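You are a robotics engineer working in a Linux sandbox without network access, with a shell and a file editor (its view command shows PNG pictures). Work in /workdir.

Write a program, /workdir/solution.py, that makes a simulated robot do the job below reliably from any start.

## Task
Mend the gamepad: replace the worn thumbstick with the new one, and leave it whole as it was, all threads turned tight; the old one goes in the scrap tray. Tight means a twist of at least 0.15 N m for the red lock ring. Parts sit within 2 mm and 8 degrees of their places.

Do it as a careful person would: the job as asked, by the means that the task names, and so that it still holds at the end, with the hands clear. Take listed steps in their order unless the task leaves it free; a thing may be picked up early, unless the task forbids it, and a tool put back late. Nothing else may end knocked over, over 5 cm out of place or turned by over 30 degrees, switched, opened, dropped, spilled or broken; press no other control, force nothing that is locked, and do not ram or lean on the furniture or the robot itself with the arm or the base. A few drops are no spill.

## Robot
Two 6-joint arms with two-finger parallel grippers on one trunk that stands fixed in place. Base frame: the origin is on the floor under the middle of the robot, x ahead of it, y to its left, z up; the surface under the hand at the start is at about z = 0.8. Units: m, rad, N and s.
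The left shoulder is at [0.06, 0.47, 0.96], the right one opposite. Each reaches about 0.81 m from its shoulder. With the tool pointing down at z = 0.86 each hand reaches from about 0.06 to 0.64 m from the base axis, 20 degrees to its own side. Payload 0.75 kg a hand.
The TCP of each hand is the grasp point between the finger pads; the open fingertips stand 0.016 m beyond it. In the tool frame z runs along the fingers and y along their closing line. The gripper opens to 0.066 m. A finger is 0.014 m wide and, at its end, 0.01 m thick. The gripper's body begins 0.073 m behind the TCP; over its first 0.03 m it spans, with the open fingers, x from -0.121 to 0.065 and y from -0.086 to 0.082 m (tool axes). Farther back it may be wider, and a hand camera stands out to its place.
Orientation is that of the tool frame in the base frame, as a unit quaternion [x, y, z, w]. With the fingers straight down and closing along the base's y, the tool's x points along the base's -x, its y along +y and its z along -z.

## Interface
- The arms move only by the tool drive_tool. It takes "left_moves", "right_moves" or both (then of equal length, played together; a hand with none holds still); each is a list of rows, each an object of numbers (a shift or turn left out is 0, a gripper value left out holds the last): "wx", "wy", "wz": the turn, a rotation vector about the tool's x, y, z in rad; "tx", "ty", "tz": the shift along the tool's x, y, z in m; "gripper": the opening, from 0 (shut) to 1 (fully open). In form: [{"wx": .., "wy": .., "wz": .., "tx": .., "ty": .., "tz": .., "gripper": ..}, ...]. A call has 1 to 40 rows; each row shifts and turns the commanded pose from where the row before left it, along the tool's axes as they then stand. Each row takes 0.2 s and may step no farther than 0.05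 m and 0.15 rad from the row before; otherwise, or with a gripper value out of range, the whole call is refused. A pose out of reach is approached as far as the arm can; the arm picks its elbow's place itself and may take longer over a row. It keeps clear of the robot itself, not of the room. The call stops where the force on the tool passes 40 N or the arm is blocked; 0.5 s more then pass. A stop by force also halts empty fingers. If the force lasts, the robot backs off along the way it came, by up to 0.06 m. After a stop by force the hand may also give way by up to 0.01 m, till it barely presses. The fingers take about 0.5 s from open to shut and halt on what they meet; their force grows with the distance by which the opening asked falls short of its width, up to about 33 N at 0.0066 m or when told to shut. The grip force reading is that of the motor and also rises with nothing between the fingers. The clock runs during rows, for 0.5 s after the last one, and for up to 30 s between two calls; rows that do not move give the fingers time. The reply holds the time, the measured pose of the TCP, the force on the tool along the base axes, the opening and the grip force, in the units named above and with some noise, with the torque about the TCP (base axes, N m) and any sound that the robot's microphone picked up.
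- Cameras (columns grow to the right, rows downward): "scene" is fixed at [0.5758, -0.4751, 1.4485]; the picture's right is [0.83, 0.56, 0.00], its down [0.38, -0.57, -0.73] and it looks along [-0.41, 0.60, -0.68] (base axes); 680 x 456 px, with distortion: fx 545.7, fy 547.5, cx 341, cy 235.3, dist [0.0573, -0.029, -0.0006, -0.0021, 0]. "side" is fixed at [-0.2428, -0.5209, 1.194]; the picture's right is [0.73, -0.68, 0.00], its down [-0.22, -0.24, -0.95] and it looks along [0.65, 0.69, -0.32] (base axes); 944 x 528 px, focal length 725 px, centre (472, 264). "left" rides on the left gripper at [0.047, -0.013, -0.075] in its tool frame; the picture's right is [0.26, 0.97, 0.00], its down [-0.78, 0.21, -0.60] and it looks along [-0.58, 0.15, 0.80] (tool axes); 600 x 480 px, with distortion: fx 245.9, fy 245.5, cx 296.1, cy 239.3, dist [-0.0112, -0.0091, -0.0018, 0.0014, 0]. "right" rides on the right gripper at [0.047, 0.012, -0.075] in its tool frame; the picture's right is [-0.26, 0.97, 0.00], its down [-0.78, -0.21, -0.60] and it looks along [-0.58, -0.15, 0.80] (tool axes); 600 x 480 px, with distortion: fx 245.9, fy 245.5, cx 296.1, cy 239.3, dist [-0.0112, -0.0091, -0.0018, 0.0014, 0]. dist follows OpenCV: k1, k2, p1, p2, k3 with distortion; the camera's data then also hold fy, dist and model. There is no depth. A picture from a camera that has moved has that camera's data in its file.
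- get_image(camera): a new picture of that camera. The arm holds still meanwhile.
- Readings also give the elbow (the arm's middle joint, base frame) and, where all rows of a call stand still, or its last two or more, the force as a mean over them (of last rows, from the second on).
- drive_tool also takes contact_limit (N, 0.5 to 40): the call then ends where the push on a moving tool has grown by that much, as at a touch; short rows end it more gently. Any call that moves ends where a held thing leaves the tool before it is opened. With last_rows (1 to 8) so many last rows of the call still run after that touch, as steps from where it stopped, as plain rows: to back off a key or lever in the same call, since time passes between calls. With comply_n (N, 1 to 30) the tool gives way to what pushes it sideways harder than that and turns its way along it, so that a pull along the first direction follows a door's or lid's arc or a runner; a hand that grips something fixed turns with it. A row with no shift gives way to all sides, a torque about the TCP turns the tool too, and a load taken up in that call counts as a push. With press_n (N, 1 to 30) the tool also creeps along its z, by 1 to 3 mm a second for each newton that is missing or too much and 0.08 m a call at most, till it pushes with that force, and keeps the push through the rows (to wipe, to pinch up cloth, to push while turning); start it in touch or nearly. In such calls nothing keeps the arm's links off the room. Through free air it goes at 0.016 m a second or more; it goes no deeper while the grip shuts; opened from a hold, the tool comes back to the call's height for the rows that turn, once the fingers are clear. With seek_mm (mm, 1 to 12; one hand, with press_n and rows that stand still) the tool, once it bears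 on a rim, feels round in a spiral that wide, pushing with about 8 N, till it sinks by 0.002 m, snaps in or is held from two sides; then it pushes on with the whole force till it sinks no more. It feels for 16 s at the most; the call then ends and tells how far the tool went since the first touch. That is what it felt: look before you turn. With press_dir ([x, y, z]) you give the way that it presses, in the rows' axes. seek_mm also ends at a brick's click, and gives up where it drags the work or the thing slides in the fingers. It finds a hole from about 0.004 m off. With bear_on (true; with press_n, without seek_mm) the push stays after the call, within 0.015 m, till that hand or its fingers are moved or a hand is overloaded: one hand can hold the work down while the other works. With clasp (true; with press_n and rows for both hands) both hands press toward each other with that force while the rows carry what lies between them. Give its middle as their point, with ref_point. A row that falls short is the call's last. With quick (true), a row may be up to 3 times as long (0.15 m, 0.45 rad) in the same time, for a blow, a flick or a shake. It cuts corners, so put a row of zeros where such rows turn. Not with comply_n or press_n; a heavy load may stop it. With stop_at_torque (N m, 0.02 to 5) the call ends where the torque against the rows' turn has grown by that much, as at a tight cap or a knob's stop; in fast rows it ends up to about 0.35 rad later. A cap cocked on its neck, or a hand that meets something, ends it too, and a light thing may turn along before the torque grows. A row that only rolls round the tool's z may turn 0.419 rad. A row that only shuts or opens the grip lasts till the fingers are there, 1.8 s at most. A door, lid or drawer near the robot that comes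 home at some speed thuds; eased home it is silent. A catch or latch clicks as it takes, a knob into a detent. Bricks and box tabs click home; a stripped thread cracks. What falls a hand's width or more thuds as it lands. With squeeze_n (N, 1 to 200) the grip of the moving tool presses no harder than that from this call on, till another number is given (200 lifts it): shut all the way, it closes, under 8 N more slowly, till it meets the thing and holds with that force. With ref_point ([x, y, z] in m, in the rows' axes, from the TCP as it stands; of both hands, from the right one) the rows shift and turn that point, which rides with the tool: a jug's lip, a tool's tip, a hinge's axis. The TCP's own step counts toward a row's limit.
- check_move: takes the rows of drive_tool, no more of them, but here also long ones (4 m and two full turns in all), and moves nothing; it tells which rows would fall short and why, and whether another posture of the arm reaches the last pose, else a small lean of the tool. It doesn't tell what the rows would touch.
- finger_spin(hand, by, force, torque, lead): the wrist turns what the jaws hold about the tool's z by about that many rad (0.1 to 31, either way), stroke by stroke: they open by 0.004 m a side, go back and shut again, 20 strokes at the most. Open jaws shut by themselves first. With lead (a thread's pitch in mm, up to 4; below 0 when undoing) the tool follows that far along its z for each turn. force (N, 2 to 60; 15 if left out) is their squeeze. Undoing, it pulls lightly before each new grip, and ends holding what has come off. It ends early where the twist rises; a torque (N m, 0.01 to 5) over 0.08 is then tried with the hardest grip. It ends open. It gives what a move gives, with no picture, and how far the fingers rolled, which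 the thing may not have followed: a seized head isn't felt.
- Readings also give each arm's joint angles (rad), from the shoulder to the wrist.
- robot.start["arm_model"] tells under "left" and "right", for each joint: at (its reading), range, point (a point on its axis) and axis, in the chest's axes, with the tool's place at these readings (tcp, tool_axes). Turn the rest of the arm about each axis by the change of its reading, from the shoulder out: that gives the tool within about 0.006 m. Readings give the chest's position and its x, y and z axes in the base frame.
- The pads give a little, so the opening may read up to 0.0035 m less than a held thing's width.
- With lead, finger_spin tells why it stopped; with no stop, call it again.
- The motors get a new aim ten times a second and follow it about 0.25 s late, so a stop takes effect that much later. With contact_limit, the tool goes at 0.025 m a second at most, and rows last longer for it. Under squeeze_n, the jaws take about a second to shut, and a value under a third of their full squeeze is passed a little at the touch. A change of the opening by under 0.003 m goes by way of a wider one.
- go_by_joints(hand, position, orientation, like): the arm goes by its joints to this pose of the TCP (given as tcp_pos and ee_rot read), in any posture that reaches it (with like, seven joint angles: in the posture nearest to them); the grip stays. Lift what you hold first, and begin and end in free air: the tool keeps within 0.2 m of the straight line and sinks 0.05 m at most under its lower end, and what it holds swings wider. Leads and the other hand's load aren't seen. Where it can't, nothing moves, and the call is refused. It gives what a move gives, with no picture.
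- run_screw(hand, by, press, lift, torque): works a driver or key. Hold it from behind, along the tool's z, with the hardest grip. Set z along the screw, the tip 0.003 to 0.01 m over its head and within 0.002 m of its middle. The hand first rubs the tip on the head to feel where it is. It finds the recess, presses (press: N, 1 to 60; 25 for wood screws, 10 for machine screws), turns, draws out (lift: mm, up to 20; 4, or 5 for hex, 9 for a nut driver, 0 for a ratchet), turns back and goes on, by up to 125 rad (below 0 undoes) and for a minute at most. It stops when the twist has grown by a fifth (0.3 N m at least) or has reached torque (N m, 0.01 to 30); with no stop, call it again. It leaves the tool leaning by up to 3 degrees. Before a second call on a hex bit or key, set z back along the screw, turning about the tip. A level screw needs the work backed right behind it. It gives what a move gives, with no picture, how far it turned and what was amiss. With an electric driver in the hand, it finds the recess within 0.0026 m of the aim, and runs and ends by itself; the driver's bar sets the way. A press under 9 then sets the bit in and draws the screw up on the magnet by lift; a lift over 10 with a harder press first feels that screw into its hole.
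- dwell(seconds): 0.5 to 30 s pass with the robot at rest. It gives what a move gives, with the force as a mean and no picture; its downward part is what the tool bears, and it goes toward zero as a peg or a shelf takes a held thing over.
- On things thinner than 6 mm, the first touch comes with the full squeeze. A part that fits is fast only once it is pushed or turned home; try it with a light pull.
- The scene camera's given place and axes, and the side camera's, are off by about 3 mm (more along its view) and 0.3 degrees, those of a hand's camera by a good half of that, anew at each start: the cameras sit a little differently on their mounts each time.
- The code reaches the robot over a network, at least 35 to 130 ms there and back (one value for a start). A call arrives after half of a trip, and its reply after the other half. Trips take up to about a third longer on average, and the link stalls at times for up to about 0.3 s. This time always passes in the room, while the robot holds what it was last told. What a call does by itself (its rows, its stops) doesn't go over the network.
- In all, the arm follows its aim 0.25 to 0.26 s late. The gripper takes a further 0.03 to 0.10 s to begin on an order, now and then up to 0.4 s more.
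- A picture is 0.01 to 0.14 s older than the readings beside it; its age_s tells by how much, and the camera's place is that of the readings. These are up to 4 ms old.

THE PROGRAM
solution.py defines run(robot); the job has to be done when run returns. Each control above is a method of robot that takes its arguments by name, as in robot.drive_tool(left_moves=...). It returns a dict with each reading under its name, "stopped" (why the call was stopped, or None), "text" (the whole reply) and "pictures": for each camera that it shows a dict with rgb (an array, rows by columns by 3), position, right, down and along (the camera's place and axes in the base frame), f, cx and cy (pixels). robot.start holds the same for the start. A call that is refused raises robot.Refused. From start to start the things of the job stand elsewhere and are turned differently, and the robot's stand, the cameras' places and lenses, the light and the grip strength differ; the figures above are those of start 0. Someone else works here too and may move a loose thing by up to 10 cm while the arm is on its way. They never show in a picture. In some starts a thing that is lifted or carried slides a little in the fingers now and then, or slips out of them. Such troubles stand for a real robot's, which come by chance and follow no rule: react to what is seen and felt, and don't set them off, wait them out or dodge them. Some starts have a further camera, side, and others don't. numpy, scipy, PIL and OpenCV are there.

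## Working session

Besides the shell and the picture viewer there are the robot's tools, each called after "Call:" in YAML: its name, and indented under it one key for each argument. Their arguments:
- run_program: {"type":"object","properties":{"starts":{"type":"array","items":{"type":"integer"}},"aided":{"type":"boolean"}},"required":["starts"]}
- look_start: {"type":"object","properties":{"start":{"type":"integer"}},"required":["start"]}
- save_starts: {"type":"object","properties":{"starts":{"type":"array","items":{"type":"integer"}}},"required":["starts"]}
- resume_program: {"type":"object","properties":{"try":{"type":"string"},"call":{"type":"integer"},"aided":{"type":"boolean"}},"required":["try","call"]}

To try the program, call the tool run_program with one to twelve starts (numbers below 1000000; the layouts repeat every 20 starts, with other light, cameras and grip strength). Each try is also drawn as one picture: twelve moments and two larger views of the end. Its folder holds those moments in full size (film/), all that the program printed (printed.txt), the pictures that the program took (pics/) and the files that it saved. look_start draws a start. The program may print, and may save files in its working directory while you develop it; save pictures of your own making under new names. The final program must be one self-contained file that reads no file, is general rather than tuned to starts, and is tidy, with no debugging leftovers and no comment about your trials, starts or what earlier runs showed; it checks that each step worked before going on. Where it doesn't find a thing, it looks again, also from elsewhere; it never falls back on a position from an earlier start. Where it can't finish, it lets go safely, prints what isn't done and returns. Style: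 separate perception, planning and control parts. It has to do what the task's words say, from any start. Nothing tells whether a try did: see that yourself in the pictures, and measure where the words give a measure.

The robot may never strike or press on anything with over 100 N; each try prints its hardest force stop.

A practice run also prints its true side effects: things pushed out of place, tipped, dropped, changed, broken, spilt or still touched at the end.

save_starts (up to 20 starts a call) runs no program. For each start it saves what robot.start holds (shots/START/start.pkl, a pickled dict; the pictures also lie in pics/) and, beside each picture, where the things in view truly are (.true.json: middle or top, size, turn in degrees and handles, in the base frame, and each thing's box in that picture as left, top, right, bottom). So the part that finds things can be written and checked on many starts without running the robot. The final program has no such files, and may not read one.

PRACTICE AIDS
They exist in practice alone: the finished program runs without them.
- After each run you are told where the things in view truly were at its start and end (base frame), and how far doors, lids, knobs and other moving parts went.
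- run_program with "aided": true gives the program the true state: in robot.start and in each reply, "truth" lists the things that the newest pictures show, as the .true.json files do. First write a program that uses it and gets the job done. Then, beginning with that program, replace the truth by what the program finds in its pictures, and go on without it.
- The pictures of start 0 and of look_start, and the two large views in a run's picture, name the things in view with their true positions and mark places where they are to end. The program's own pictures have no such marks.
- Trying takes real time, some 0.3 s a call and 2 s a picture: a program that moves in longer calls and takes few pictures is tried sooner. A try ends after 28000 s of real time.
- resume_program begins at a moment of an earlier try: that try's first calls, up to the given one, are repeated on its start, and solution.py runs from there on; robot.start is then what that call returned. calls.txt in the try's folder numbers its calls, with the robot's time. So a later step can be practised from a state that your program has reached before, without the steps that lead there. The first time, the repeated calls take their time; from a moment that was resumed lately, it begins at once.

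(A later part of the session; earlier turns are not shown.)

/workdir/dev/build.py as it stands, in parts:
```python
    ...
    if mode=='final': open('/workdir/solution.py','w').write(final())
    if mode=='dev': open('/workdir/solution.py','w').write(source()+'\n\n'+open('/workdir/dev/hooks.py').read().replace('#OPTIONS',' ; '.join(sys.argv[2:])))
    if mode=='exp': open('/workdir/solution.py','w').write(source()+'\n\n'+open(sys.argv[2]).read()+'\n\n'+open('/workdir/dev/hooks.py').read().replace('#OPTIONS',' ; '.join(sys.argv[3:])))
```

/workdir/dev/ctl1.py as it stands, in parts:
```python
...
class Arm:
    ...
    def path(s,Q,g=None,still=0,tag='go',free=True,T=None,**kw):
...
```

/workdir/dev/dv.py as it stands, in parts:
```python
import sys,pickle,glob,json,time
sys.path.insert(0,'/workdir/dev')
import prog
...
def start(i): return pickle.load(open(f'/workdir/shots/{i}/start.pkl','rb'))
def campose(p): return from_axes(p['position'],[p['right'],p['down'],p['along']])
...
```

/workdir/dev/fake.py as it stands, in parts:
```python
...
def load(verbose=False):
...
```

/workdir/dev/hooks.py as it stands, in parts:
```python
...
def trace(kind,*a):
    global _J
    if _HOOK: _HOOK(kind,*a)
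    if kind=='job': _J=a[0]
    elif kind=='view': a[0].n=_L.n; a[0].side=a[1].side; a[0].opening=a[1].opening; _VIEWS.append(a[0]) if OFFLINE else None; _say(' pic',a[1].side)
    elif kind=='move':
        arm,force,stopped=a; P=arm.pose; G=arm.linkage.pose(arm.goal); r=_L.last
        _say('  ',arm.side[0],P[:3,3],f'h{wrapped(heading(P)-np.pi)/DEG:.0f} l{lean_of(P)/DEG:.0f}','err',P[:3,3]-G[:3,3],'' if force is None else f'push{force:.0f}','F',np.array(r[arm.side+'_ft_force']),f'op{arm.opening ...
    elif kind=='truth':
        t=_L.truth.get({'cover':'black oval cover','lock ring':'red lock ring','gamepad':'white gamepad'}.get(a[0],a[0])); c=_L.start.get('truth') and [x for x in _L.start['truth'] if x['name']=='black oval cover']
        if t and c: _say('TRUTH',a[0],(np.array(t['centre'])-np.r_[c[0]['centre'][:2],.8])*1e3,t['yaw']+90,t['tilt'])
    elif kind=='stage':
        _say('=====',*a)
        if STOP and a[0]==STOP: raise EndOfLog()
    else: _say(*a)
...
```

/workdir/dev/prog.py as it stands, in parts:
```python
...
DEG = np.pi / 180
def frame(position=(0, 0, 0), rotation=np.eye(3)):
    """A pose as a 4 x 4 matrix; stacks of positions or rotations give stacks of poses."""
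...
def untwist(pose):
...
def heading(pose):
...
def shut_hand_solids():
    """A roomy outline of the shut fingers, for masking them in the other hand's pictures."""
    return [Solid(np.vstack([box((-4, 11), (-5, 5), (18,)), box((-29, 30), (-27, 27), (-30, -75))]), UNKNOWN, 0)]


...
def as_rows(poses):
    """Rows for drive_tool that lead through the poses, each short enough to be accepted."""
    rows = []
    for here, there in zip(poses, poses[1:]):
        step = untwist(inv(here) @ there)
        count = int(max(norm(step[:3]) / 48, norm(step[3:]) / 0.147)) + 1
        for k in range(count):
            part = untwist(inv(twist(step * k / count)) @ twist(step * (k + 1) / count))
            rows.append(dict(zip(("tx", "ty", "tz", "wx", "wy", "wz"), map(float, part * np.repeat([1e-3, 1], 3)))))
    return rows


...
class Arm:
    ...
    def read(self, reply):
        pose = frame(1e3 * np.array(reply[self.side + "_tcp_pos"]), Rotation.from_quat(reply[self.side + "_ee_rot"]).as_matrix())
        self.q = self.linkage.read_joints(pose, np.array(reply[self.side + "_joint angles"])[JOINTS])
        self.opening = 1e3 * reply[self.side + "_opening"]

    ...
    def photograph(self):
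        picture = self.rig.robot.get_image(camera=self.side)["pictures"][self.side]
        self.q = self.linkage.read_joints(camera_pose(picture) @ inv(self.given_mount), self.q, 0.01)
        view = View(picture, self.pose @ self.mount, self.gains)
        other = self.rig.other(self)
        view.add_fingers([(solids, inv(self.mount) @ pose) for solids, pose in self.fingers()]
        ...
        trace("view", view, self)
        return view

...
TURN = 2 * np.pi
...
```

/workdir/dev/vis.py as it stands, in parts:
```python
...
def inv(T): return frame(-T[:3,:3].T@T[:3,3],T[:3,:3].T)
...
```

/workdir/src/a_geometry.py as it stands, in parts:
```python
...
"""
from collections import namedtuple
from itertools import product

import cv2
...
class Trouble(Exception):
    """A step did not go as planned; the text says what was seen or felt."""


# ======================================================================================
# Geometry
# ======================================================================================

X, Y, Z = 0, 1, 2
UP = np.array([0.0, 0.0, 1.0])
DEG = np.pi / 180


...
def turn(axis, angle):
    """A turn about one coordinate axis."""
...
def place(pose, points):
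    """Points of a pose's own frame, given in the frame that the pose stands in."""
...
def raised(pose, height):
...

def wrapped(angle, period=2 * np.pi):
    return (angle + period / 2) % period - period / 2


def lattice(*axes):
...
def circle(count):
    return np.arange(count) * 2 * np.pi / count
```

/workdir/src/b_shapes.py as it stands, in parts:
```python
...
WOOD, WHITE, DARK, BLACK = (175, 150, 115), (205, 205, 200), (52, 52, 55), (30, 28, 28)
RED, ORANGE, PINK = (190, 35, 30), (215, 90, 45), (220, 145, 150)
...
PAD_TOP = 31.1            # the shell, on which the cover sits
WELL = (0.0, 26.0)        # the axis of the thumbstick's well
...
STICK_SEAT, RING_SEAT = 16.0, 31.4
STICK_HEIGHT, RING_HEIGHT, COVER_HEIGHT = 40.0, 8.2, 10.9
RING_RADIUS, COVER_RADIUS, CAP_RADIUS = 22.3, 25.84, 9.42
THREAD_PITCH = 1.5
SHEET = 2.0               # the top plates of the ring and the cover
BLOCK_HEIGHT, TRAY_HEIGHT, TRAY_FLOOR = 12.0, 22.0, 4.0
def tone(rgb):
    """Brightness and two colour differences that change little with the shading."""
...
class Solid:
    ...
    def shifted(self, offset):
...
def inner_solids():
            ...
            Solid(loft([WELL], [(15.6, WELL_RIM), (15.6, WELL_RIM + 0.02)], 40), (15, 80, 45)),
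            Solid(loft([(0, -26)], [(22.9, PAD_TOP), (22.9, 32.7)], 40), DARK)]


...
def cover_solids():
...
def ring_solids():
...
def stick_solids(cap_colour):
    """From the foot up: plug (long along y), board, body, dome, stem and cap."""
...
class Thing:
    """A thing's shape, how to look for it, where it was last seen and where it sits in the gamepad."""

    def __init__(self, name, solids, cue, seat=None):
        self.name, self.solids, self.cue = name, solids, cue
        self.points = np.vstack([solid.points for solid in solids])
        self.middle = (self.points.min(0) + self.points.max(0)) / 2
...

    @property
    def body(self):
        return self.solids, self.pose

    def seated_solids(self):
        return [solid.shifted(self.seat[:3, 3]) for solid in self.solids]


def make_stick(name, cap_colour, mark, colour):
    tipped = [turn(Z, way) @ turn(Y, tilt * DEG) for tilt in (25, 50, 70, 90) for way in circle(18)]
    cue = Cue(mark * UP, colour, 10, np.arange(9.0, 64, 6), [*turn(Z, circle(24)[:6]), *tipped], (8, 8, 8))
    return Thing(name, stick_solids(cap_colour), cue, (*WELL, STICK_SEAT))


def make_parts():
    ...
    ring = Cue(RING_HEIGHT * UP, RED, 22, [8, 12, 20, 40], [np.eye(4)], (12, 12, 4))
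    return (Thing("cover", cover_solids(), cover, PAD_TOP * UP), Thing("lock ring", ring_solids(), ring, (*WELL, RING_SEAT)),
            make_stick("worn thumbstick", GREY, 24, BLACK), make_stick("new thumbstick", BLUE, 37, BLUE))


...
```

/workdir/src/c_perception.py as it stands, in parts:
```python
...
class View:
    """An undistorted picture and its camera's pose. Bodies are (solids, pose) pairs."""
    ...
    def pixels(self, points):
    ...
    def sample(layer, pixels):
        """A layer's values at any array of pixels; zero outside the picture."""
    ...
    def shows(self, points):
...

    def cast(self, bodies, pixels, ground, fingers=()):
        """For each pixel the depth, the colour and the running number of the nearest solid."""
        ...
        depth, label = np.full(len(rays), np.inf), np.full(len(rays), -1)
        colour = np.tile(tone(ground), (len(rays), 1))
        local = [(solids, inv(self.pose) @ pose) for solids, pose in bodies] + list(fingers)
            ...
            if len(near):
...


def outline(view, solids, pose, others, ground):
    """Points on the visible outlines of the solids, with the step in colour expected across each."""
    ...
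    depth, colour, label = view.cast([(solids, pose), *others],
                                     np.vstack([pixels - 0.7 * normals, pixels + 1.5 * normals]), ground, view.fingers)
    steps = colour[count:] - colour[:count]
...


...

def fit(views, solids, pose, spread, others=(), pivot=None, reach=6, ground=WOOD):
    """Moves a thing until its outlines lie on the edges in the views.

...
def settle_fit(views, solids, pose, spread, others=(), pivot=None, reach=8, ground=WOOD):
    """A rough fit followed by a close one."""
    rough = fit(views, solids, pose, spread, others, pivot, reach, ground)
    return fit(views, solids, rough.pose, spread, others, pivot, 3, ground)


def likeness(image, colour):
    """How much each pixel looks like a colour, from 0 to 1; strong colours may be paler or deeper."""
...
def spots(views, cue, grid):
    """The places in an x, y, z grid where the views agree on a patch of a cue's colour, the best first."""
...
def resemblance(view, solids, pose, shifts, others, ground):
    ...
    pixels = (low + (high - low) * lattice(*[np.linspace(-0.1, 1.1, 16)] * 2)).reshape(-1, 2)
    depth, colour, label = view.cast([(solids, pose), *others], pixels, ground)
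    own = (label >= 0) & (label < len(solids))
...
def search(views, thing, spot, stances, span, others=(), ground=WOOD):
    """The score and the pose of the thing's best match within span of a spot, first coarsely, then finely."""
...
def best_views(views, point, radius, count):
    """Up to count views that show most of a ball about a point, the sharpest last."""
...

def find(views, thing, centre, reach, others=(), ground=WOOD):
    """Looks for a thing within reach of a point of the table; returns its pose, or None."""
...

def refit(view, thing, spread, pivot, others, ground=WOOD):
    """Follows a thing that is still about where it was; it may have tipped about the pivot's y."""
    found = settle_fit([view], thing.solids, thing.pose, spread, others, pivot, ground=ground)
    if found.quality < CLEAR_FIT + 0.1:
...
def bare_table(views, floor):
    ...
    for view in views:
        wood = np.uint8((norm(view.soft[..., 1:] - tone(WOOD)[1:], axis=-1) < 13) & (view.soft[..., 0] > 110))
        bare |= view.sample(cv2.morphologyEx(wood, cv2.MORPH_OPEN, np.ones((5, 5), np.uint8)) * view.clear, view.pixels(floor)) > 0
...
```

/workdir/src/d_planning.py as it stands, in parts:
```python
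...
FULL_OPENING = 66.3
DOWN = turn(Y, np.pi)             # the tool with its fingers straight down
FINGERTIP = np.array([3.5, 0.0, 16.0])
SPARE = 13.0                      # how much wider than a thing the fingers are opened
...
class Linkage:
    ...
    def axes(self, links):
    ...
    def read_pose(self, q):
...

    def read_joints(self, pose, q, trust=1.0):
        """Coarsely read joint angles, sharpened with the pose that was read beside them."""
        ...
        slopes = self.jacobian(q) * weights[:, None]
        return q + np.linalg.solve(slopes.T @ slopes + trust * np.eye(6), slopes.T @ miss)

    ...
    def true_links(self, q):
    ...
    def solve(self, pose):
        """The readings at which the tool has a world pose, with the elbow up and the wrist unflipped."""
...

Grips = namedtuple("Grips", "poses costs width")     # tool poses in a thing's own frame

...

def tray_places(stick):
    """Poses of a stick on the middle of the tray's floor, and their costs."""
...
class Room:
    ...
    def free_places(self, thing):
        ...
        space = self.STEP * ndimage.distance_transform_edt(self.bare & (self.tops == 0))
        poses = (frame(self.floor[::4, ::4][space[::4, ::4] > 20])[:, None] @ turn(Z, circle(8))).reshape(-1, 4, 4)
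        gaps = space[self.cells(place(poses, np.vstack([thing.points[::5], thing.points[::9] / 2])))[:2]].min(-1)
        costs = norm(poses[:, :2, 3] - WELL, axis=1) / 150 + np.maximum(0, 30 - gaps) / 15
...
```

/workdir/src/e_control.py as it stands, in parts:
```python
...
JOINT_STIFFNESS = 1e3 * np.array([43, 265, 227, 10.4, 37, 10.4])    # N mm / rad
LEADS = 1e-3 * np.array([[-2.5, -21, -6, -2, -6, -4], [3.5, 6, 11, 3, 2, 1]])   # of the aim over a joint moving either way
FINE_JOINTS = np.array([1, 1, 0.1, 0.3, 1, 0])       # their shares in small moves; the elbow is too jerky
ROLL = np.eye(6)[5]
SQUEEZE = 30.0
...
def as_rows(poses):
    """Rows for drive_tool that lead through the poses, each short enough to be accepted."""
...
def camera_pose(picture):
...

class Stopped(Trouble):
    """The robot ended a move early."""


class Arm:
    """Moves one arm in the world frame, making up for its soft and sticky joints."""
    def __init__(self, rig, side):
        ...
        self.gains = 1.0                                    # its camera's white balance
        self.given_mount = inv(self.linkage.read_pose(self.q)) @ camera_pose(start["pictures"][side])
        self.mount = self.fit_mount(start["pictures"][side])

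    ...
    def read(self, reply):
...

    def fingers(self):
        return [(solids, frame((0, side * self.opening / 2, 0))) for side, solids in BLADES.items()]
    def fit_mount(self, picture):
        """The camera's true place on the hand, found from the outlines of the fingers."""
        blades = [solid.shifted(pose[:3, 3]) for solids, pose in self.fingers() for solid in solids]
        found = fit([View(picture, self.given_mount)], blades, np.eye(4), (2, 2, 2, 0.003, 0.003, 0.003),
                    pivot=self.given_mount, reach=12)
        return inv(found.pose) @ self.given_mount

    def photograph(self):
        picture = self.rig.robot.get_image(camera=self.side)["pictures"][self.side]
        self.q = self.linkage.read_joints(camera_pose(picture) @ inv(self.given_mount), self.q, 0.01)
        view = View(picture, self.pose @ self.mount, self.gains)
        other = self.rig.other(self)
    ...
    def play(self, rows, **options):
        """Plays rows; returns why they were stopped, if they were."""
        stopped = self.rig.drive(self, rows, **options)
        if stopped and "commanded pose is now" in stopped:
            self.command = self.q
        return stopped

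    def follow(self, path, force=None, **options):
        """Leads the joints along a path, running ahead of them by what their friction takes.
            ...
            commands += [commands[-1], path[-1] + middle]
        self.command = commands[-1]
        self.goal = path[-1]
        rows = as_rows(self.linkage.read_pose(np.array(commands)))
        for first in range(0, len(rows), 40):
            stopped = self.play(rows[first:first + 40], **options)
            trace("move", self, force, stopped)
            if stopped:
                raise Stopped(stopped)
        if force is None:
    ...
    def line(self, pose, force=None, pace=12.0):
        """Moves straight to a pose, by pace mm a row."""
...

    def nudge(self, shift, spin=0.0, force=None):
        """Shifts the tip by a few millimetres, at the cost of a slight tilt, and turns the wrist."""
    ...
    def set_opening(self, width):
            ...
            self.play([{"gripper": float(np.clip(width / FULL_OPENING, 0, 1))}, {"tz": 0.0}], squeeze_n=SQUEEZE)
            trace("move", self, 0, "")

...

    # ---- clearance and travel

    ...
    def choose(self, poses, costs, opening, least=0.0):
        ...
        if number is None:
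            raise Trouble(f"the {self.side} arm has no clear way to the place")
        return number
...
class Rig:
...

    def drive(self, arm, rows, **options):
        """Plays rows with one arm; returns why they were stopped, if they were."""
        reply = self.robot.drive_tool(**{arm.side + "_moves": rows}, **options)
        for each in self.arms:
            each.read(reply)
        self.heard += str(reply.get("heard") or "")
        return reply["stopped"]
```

```bash
cd /workdir; cat > /tmp/cr.py <<'E'
import sys; sys.path.insert(0,'/workdir/dev')
from dv import *
for run in ('034_start3','034_start0'):
    L=pickle.load(open(f'/workdir/runs/{run}/log.pkl','rb')); st=L[0][2]
    def tool(r,s): return frame(1e3*np.array(r[s+'_tcp_pos']),Rotation.from_quat(r[s+'_ee_rot']).as_matrix())
    M={s:inv(tool(st,s))@campose(st['pictures'][s]) for s in('left','right')}
    D=[];D2=[]
    for i,(n,k,r) in enumerate(L):
        if n=='get_image' and L[i-1][0]=='drive_tool':
            s=k['camera']; p=r['pictures'][s]
            if s!='left': continue
            a=tool(L[i-1][2],s); b=campose(p)@inv(M[s]); D.append(untwist(inv(a)@b)*np.repeat([1,1e3],3))
    D=np.array(D); print(np.median(D,0),np.percentile(abs(D-np.median(D,0)),[50,80,95],axis=0))
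print({k:v for k,v in p.items() if k!='rgb'}); print({k:v for k,v in L[i][2].items() if k.startswith('left')} or {k:v for k,v in L[i-1][2].items() if k.startswith('left')})
print(set(str(r.get('heard')) for n,k,r in L))
E
python /tmp/cr.py
```

```text
[ 1.02  0.24 -0.02 -0.6   1.02 -0.5 ] [[0.2  0.19 0.12 0.54 0.69 0.68]
 [0.47 0.39 0.27 1.02 1.35 1.12]
 [0.85 0.67 0.47 1.63 1.94 1.45]]
[0.81 0.33 0.36 2.06 0.49 0.73] [[0.28 0.15 0.28 0.8  0.78 0.56]
 [0.67 0.33 0.36 1.87 1.65 1.16]
 [0.99 0.46 0.49 2.5  2.37 1.46]]
{'position': array([0.39, 0.13, 0.95]), 'right': array([-0.95, -0.27,  0.16]), 'down': array([-0.24,  0.96,  0.16]), 'along': array([-0.19,  0.12, -0.97]), 'f': 245.9, 'cx': 296.1, 'cy': 239.3, 'fy': 245.5, 'dist': array([-0.01, -0.01, -0.  ,  0.  ,  0.  ]), 'model': 'radial', 'age_s': 0.033}
{'left_tcp_pos': [0.3709, 0.1314, 0.8651], 'left_ee_rot': [0.705, -0.665, 0.165, 0.183], 'left_ft_force': [0.6, 0.4, 1.5], 'left_torque': [-0.01, 0.13, -0.1], 'left_opening': 0.0199, 'left_finger_force': 32.7, 'left_joint angles': [0.66, 0.346, 0.0, 1.874, 0.628, 0.71, 1.848], 'left_elbow': [0.1847, 0.3769, 1.2213], "left joints allow a turn about the tool's z of": [4.887, -1.222]}
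{'None', 'pop'}
```

```bash
cd /workdir; cat > /tmp/cr.py <<'E'
import sys; sys.path.insert(0,'/workdir/dev')
from dv import *
for run in ('034_start3',):
    L=pickle.load(open(f'/workdir/runs/{run}/log.pkl','rb')); st=L[0][2]
    def tool(r,s): return frame(1e3*np.array(r[s+'_tcp_pos']),Rotation.from_quat(r[s+'_ee_rot']).as_matrix())
    M={s:inv(tool(st,s))@campose(st['pictures'][s]) for s in('left','right')}
    print(M['left'][:3,3],M['right'][:3,3], list(st['pictures']['left']['position']),list(st['pictures']['left']['right']))
    for i,(n,k,r) in enumerate(L):
        if n=='get_image' and L[i-1][0]=='drive_tool' and (i<100 or i>470):
            s=k['camera']; p=r['pictures'][s]
            a=tool(L[i-1][2],s); m=inv(a)@campose(p)
            nxt=tool(L[i+1][2],s)
            print(i,s,m[:3,3],untwist(inv(M[s])@m)[3:]*1e3,'h',round(heading(a)/DEG),'next-this',nxt[:3,3]-a[:3,3] if norm(nxt[:3,3]-a[:3,3])<1 else '')
E
python /tmp/cr.py
```

```text
[ 46.72 -12.89 -76.5 ] [ 47.15  13.28 -75.55] [np.float64(0.2763), np.float64(0.3255), np.float64(1.2142)] [np.float64(-0.2557), np.float64(0.9668), np.float64(0.0058)]
3 right [ 47.81  12.58 -75.45] [-0.33  0.28  0.43] h 95 next-this 
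5 right [ 47.86  12.81 -75.55] [0.26 0.49 0.36] h 120 next-this 
7 right [ 47.53  12.27 -75.61] [0.99 1.44 0.77] h 121 next-this 
9 right [ 48.1   12.16 -75.37] [-0.92  1.7  -0.68] h 89 next-this 
12 left [ 46.32 -12.1  -76.35] [-0.56  1.13  1.6 ] h 90 next-this 
14 left [ 46.64 -12.59 -76.41] [-0.94  1.57 -0.21] h 143 next-this 
16 left [ 47.71 -12.43 -76.51] [2.48 1.13 0.15] h -64 next-this 
18 left [ 47.2  -13.29 -76.41] [ 0.43  1.71 -2.05] h -95 next-this 
21 right [ 47.05  13.19 -75.46] [-0.86  0.37  1.47] h -153 next-this 
37 left [ 47.51 -12.7  -76.81] [ 1.04  0.91 -0.3 ] h -96 next-this 
40 left [ 47.64 -12.7  -76.49] [ 1.   -0.89  0.27] h -96 next-this 
52 left [ 47.6  -13.41 -76.71] [-0.36  1.4  -0.03] h -97 next-this 
54 left [ 47.6  -13.29 -76.81] [ 0.72  1.83 -0.96] h -97 next-this 
68 left [ 47.24 -12.81 -76.57] [2.11 0.55 1.36] h -97 next-this [0.1 0.  0.2]
73 left [ 47.39 -12.84 -76.83] [0.31 0.22 0.38] h -97 next-this 
75 left [ 47.46 -12.74 -76.86] [ 1.57  1.01 -0.6 ] h -95 next-this 
77 left [ 47.56 -12.94 -76.59] [ 0.66  2.39 -0.42] h -96 next-this 
85 left [ 47.71 -12.95 -76.74] [-0.35  0.52 -0.46] h -95 next-this 
88 left [ 47.39 -12.62 -76.85] [ 1.11  0.17 -2.57] h -95 next-this 
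92 left [ 46.95 -11.87 -76.52] [0.22 3.12 0.  ] h 35 next-this 
94 left [ 47.36 -11.86 -76.75] [-0.8   0.32  1.06] h 36 next-this [ 0.4 -0.4  0. ]
477 left [ 47.6  -12.76 -76.42] [1.17 0.44 1.1 ] h -98 next-this 
480 left [ 47.71 -12.86 -76.52] [ 1.39  1.42 -0.61] h -98 next-this [-0.3  0.3 -0.1]
482 left [ 47.8 -13.1 -76.5] [1.03 0.7  1.08] h -98 next-this [0.  0.  0.1]
486 left [ 47.34 -12.72 -76.64] [1.56 0.31 0.15] h -98 next-this 
498 left [ 47.57 -12.98 -76.55] [ 0.36  1.62 -0.78] h -98 next-this [0.  0.1 0.1]
500 left [ 47.67 -12.99 -76.55] [ 0.48  1.43 -0.68] h -98 next-this [0.  0.  0.1]
502 left [ 47.57 -12.97 -76.45] [ 0.66  1.44 -0.72] h -98 next-this [0. 0. 0.]
504 left [ 47.57 -12.98 -76.55] [ 0.85  1.39 -0.84] h -98 next-this 
509 left [ 47.59 -13.08 -76.66] [1.31 0.69 0.07] h -97 next-this [ 0.2 -0.2  0.2]
512 left [ 47.49 -12.99 -76.55] [2.49 1.33 0.47] h -96 next-this [ 0.  -0.1  0. ]
516 left [ 47.52 -12.7  -76.68] [2.21 0.55 0.26] h -98 next-this 
531 left [ 47.38 -12.96 -76.75] [1.2  1.77 0.22] h -95 next-this [ 0.1 -0.1  0.2]
```

```bash
cd /workdir; cp -r src src_bak2; python - <<'E'
import re
def sub(f,a,b,n=1):
    s=open(f).read(); assert s.count(a)>=1,(f,a); open(f,'w').write(s.replace(a,b,n))
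f='src/a_geometry.py'
sub(f,'''    """A step did not go as planned; the text says what was seen or felt."""
''','''    """A step did not go as planned; the text says what was seen or felt."""


class Stopped(Trouble):
    """The robot ended a move early."""


class Awkward(Trouble):
    """A thing can't be brought to its place as it lies, or as it is held."""
''')
sub(f,'from collections import namedtuple\n','from collections import namedtuple\nfrom contextlib import suppress\n')
sub(f,'DEG = np.pi / 180\n','DEG, TURN = np.pi / 180, 2 * np.pi\n')
sub(f,'period=2 * np.pi','period=TURN'); sub(f,'* 2 * np.pi / count','* TURN / count')

f='src/b_shapes.py'
sub(f,'THREAD_PITCH = 1.5\n','')
sub(f,'''    """A thing's shape, how to look for it, where it was last seen and where it sits in the gamepad."""

    def __init__(self, name, solids, cue, seat=None):
        self.name, self.solids, self.cue = name, solids, cue
''','''    """A thing's shape, how to look for it and where it was last seen.

    A part of the gamepad also has its seat there, its width between the fingers and its ways of resting on a table.
    """

    def __init__(self, name, solids, cue, seat=None, width=None, rests=(np.eye(4),)):
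        self.name, self.solids, self.cue, self.width, self.rests = name, solids, cue, width, np.array(rests)
''')
sub(f,'''    return Thing(name, stick_solids(cap_colour), cue, (*WELL, STICK_SEAT))''',
'''    lying = frame((-STICK_HEIGHT / 2, 0, 10.35)) @ turn(Y, np.pi / 2) @ turn(Z, circle(4))
    return Thing(name, stick_solids(cap_colour), cue, (*WELL, STICK_SEAT), 19.5, [np.eye(4), *lying])''')
sub(f,'''    return (Thing("cover", cover_solids(), cover, PAD_TOP * UP), Thing("lock ring", ring_solids(), ring, (*WELL, RING_SEAT)),
''','''    return (Thing("cover", cover_solids(), cover, PAD_TOP * UP, 2 * COVER_RADIUS),
            Thing("lock ring", ring_solids(), ring, (*WELL, RING_SEAT), 2 * RING_RADIUS),
''')
sub(f,'[(22.9, PAD_TOP), (22.9, 32.7)]','[(22.7, PAD_TOP), (22.7, 32.2), (20.5, 34.5)]')

f='src/c_perception.py'
s=open(f).read()
a=s.index('def find('); b=s.index('def refit(')
s=s[:a]+'''def find(views, thing, centre, reach, others, guesses=()):
    """Looks for a thing at the guessed poses and within reach of a point of the table; returns its pose, or None."""
    cue = thing.cue
    wide = reach + 3 * cue.radius
    grid = lattice(*[np.arange(c - wide, c + wide, cue.radius / 4) for c in centre[:2]], cue.levels)
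    patches = [spot for spot in spots(views, cue, grid) if abs(spot[:2] - centre[:2]).max() < reach + cue.radius]
    leads = [(place(pose, cue.mark), [frame(rotation=pose[:3, :3])]) for pose in guesses]
    spread = (4, 4, 3, 0.15, 0.15, 0.3) if len(cue.levels) > 1 else (6, 6, 0.3, 0.002, 0.002, 0.3)
    best, least = None, 1.1
    for spot, stances in leads + [(spot, cue.stances) for spot in patches[:5]]:
        showing = best_views(views, spot, cue.radius, 4)
        if showing and least < 1.25:
            score, pose = search(showing, thing, spot, stances, cue.span, others)
            found = settle_fit(showing, thing.solids, pose, spread, others, frame(place(pose, thing.middle)), 4 + cue.radius / 5)
            trace("note", "find", thing.name, score, found.quality, found.pose)
            if score + found.quality > least and found.quality > 0.4:
                best, least = found.pose, score + found.quality
    return best


'''+s[b:]
s=s.replace(', ground=WOOD','').replace(', ground=ground','').replace('pivot, reach, ground)','pivot, reach)').replace('pivot, 3, ground)','pivot, 3)').replace('others, ground)','others)')
s=s.replace('def cast(self, bodies, pixels, ground, fingers=())','def cast(self, bodies, pixels, fingers=())').replace('tone(ground)','tone(WOOD)').replace('normals]), ground, view.fingers','normals]), view.fingers').replace('pixels, ground)','pixels)')
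assert 'ground' not in s
s+='''

def dull_area(view, tray):
    """How many square millimetres of the tray's inside show something darker than its lettering, and not orange."""
    points = place(tray.pose, lattice(np.arange(-31, 32), np.arange(-33, 34), [TRAY_HEIGHT / 2]).reshape(-1, 3))
    colours = view.sample(view.image, view.pixels(points[view.shows(points)]))
    return np.sum((likeness(colours, ORANGE) < 0.2) & (colours[:, 0] < 220))
'''
open(f,'w').write(s)

f='src/d_planning.py'
s=open(f).read()
a=s.index('Grips = namedtuple'); b=s.index('def tray_places')
s=s[:a]+'''Grips = namedtuple("Grips", "poses costs")     # tool poses in a thing's own frame


def upright_grips(spins, tip_height):
    """Grips from straight above, with the wrist on the thing's axis."""
    return Grips(frame((tip_height + FINGERTIP[2]) * UP) @ turn(Z, np.array(spins)) @ DOWN, np.zeros(len(spins)))


def stick_grips(by_cap):
    """Grips on two faces of a stick's body or on its cap, leaning about the closing line."""
    lean, spin = lattice(np.array([0, 15, -15, 30, -30, 45, -45, 55, -55, 75, -75, 90, -90]) * DEG, circle(4)).reshape(-1, 2).T
    level, beyond = (np.full(len(lean), 36.0), 8.0) if by_cap else (17 + 3.7 * abs(np.sin(2 * lean)), 0.0)
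    poses = frame(level[:, None] * UP) @ turn(Z, spin) @ turn(Y, lean) @ DOWN @ frame(beyond * UP - FINGERTIP)
    return Grips(poses, 0.5 * abs(lean))


'''+s[b:]
s=s.replace('''        poses = (frame(self.floor[::4, ::4][space[::4, ::4] > 20])[:, None] @ turn(Z, circle(8))).reshape(-1, 4, 4)
''','''        stances = (turn(Z, circle(8))[:, None] @ thing.rests).reshape(-1, 4, 4)
        poses = (frame(self.floor[::4, ::4][space[::4, ::4] > 20])[:, None] @ stances).reshape(-1, 4, 4)
''')
s=s.replace('''    def read_joints(self, pose, q, trust=1.0):''','''    def read_joints(self, pose, q):''').replace('trust * np.eye(6)','np.eye(6)')
open(f,'w').write(s)

f='src/e_control.py'
sub(f,'''class Stopped(Trouble):
    """The robot ended a move early."""


''','')
sub(f,'[1, 1, 0.1, 0.3, 1, 0])  ','[1, 1, 0.04, 0.3, 1, 0]) ')
sub(f,'''        self.given_mount = inv(self.linkage.read_pose(self.q)) @ camera_pose(start["pictures"][side])
''','')
sub(f,'''        blades = [solid.shifted(pose[:3, 3]) for solids, pose in self.fingers() for solid in solids]
        found = fit([View(picture, self.given_mount)], blades, np.eye(4), (2, 2, 2, 0.003, 0.003, 0.003),
                    pivot=self.given_mount, reach=12)
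        return inv(found.pose) @ self.given_mount
''','''        given = inv(self.linkage.read_pose(self.q)) @ camera_pose(picture)
        blades = [solid.shifted(pose[:3, 3]) for solids, pose in self.fingers() for solid in solids]
        found = fit([View(picture, given)], blades, np.eye(4), (2, 2, 2, 0.003, 0.003, 0.003), pivot=given, reach=12)
        return inv(found.pose) @ given
''')
sub(f,'''        self.q = self.linkage.read_joints(camera_pose(picture) @ inv(self.given_mount), self.q, 0.01)
''','')
sub(f,'''    def fingers(self):''','''    @property
    def wrist(self):
        return self.linkage.sense * self.q[5]

    def wrist_at(self, pose):
        return self.linkage.sense * self.linkage.solve(pose)[..., 5]

    @property
    def slipped(self):
        """Whether the fingers have shut past the thing that they should hold."""
        return self.thing is not None and self.opening < self.thing.width - 6

    def fingers(self):''')
sub(f,'''        self.goal = path[-1]
''','')
sub(f,'trace("move", self, force, stopped)','trace("move", self, force, stopped, path[-1])')
sub(f,'trace("move", self, 0, "")','trace("move", self, 0, "", self.q)')
s=open(f).read()
a=s.index('    def nudge('); b=s.index('    # ---- clearance and travel')
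s=s[:a]+'''    def slopes(self):
        """How the tip moves with each joint."""
        links = self.linkage.true_links(self.q)
        return np.cross(self.linkage.axes(links), place(links[6], self.tip) - links[:6, :3, 3])

    @property
    def arc(self):
        """The tip's way for each millimetre of rise by the shoulder alone. One joint's way is surer than a plumb line."""
        return self.slopes()[1] / self.slopes()[1, Z]

    def aside(self, pose):
        """The miss that is left once the shoulder has made up the height."""
        return self.miss(pose) - self.arc * self.miss(pose)[Z]

    def nudge(self, shift, spin=0.0, force=None):
        """Shifts the tip by a few millimetres, at the cost of a slight tilt, and turns the wrist."""
        slopes = self.slopes()
        shares, step = slopes * FINE_JOINTS[:, None], spin * self.linkage.sense * ROLL
        step = step + shares @ np.linalg.solve(slopes.T @ shares + 300 * np.eye(3), shift - step @ slopes)
        self.follow([self.q + step], force)

    def settle(self, pose, within=0.6, pace=12.0):
        """Moves straight to a pose in free air and corrects until the tool is there; height counts less."""
        for _ in range(7):
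            miss, (*tilt, spin) = self.miss(pose), untwist(inv(self.pose) @ pose)[3:]
            if abs(miss[Z]) < within + 0.6:
                miss = self.aside(pose)
            if norm(miss) > 4.5 or norm(tilt) > 0.035 or abs(spin) > 0.1:
                self.line(pose, pace=pace)
            elif norm(miss) > within or abs(spin) > within / 30:
                self.nudge(miss, spin)
            else:
                break

    def steer(self, pose, way=-1, by_shoulder=False):
        """Feels its way down (or up, with way 1) to a pose in short steps; tells whether it got there."""
        stalls, patience = 0, 6 + abs(self.miss(pose)[Z]) / 4
        while way * self.miss(pose)[Z] > 0.8 and stalls < 4 and patience > 0:
            miss = self.miss(pose)
            step = np.clip(miss, -2.5, 2.5)
            self.nudge(self.arc * step[Z] if by_shoulder else step, force=way * stalls)
            stalls = stalls + 1 if way * (miss[Z] - self.miss(pose)[Z]) < 0.6 else 0
            patience -= stalls > 0
        return way * self.miss(pose)[Z] <= 0.8

    def relax(self):
        """Takes the aim back to where the arm is, so that it neither pushes nor creeps."""
        self.follow([self.q], force=0)

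    def press(self, pose, force):
        """Comes down on something at a pose and raises the push step by step; ends early at a sound."""
        self.settle(raised(pose, 5), 0.8)
        heard = self.rig.heard
        self.steer(raised(pose, -1))
        for push in np.r_[np.arange(4, force, 4), force, force]:
            if self.rig.heard == heard:
                self.line(raised(pose, -self.miss(pose)[Z]), force=-push)

    def roll(self, angle, force=None, **options):
        """Turns the wrist alone; a positive angle is clockwise, seen from the wrist."""
        share = np.linspace(0, 1, int(abs(angle) / 0.14) + 2)[1:, None]
        self.follow(self.q + share * angle * self.linkage.sense * ROLL, force, **options)

    def rolls_freely(self, angle, force):
        """Turns the wrist, but stops where the twist rises; tells whether it went all the way."""
        try:
            self.roll(angle, force, stop_at_torque=0.12)
        except Stopped as reason:
            if "torque" in str(reason):
                return False
            raise
        return True

    def wring(self, wanted):
        """Turns on in small steps until the wrist lags by what a twist (N m) takes; tells whether it came to that."""
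        for aim in self.wrist + 0.03 * np.arange(1, 21):
            self.follow([self.q + (aim - self.wrist) * self.linkage.sense * ROLL], force=0)
            felt = (aim - self.wrist) * JOINT_STIFFNESS[5] / 1e3
            trace("note", "twist", felt)
            if felt > wanted:
                return True
        return False

    def set_opening(self, width):
        if width == 0 or abs(min(width, FULL_OPENING) - self.opening) > 1.5:
            self.play([{"gripper": float(np.clip(width / FULL_OPENING, 0, 1))}, {"tz": 0.0}], squeeze_n=SQUEEZE)
            trace("move", self, 0, "", self.q)

    def grip(self, thing):
        self.set_opening(0)
        if abs(self.opening - thing.width + 1) > 4:
            raise Trouble(f"the fingers shut to {self.opening:.0f} mm on the {thing.name}, not to {thing.width:.0f}")
        self.thing, self.held = thing, inv(self.pose) @ thing.pose

    def release(self, spare=SPARE):
        self.relax()
        if self.thing:
            self.thing.pose, self.thing = self.pose @ self.held, None
        self.set_opening(self.opening + spare)

'''+s[b:]
s=s.replace('raise Trouble(f"the {self.side} arm has no clear way','raise Awkward(f"the {self.side} arm has no clear way')
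s=s.replace('''        reply = self.robot.drive_tool(**{arm.side + "_moves": rows}, **options)
''','''        try:
            reply = self.robot.drive_tool(**{arm.side + "_moves": rows}, **options)
        except self.robot.Refused as reason:
            return f"a move was refused: {reason}"
''')
s=s.replace('''        stopped = self.rig.drive(self, rows, **options)
        if stopped and "commanded pose is now" in stopped:
            self.command = self.q
        return stopped
''','''        try:
            reply = self.rig.robot.drive_tool(**{self.side + "_moves": rows}, **options)
        except self.rig.robot.Refused as reason:
            raise Trouble(f"a move was refused: {reason}")
        self.rig.take_in(reply)
        if reply["stopped"]:
            self.command = self.q
            trace("move", self, 0, reply["stopped"], self.q)
            raise Stopped(reply["stopped"])
''').replace('"""Plays rows; returns why they were stopped, if they were."""\n        try:\n            reply = self.rig','try:\n            reply = self.rig')
s=s.replace('''        self.command = commands[-1]
        rows = as_rows(self.linkage.read_pose(np.array(commands)))
        for first in range(0, len(rows), 40):
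            stopped = self.play(rows[first:first + 40], **options)
            trace("move", self, force, stopped, path[-1])
            if stopped:
                raise Stopped(stopped)
''','''        rows = as_rows(self.linkage.read_pose(np.array(commands)))
        for first in range(0, len(rows), 40):
            self.play(rows[first:first + 40], **options)
            trace("move", self, force, "", path[-1])
        self.command = commands[-1]
''')
a=s.index('    def drive(self, arm')
s=s[:a]+'''    def take_in(self, reply):
        for arm in self.arms:
            arm.read(reply)
        self.heard += str(reply.get("heard") or "")

    @property
    def latched(self):
        """Whether the last sound of a catch was that of it snapping home."""
        return self.heard.rfind("snap") > self.heard.rfind("pop")
'''
open(f,'w').write(s)
sub('dev/hooks.py',"arm,force,stopped=a; P=arm.pose; G=arm.linkage.pose(arm.goal)","arm,force,stopped,goal=a; P=arm.pose; G=arm.linkage.pose(goal)")
E
grep -h "stopped" runs/0*/trace.txt | sed 's/.*stopped in row [0-9]*//' | sort | uniq -c; python - <<'E'
import pickle,glob,collections,re
c=collections.Counter()
for f in glob.glob('/workdir/runs/*/calls.txt')[:0]: pass
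for f in glob.glob('/workdir/runs/*/log.pkl'):
    try: L=pickle.load(open(f,'rb'))
    except Exception as e: continue
    for l in L:
        r=l[-1] if isinstance(l,tuple) else None
        if isinstance(r,dict) and r.get('stopped'): c[re.sub(r'\d+','N',r['stopped'])]+=1
for k,v in c.items(): print(v,k)
E
```

```text
      2  (left hand): the torque grew by the amount asked; the commanded pose is now the measured one
1 stopped in row N (left hand): the force on the tool passed its limit at N N (the readings are from after the stop); the commanded pose is now the measured one
2 stopped in row N (left hand): the torque grew by the amount asked; the commanded pose is now the measured one
```

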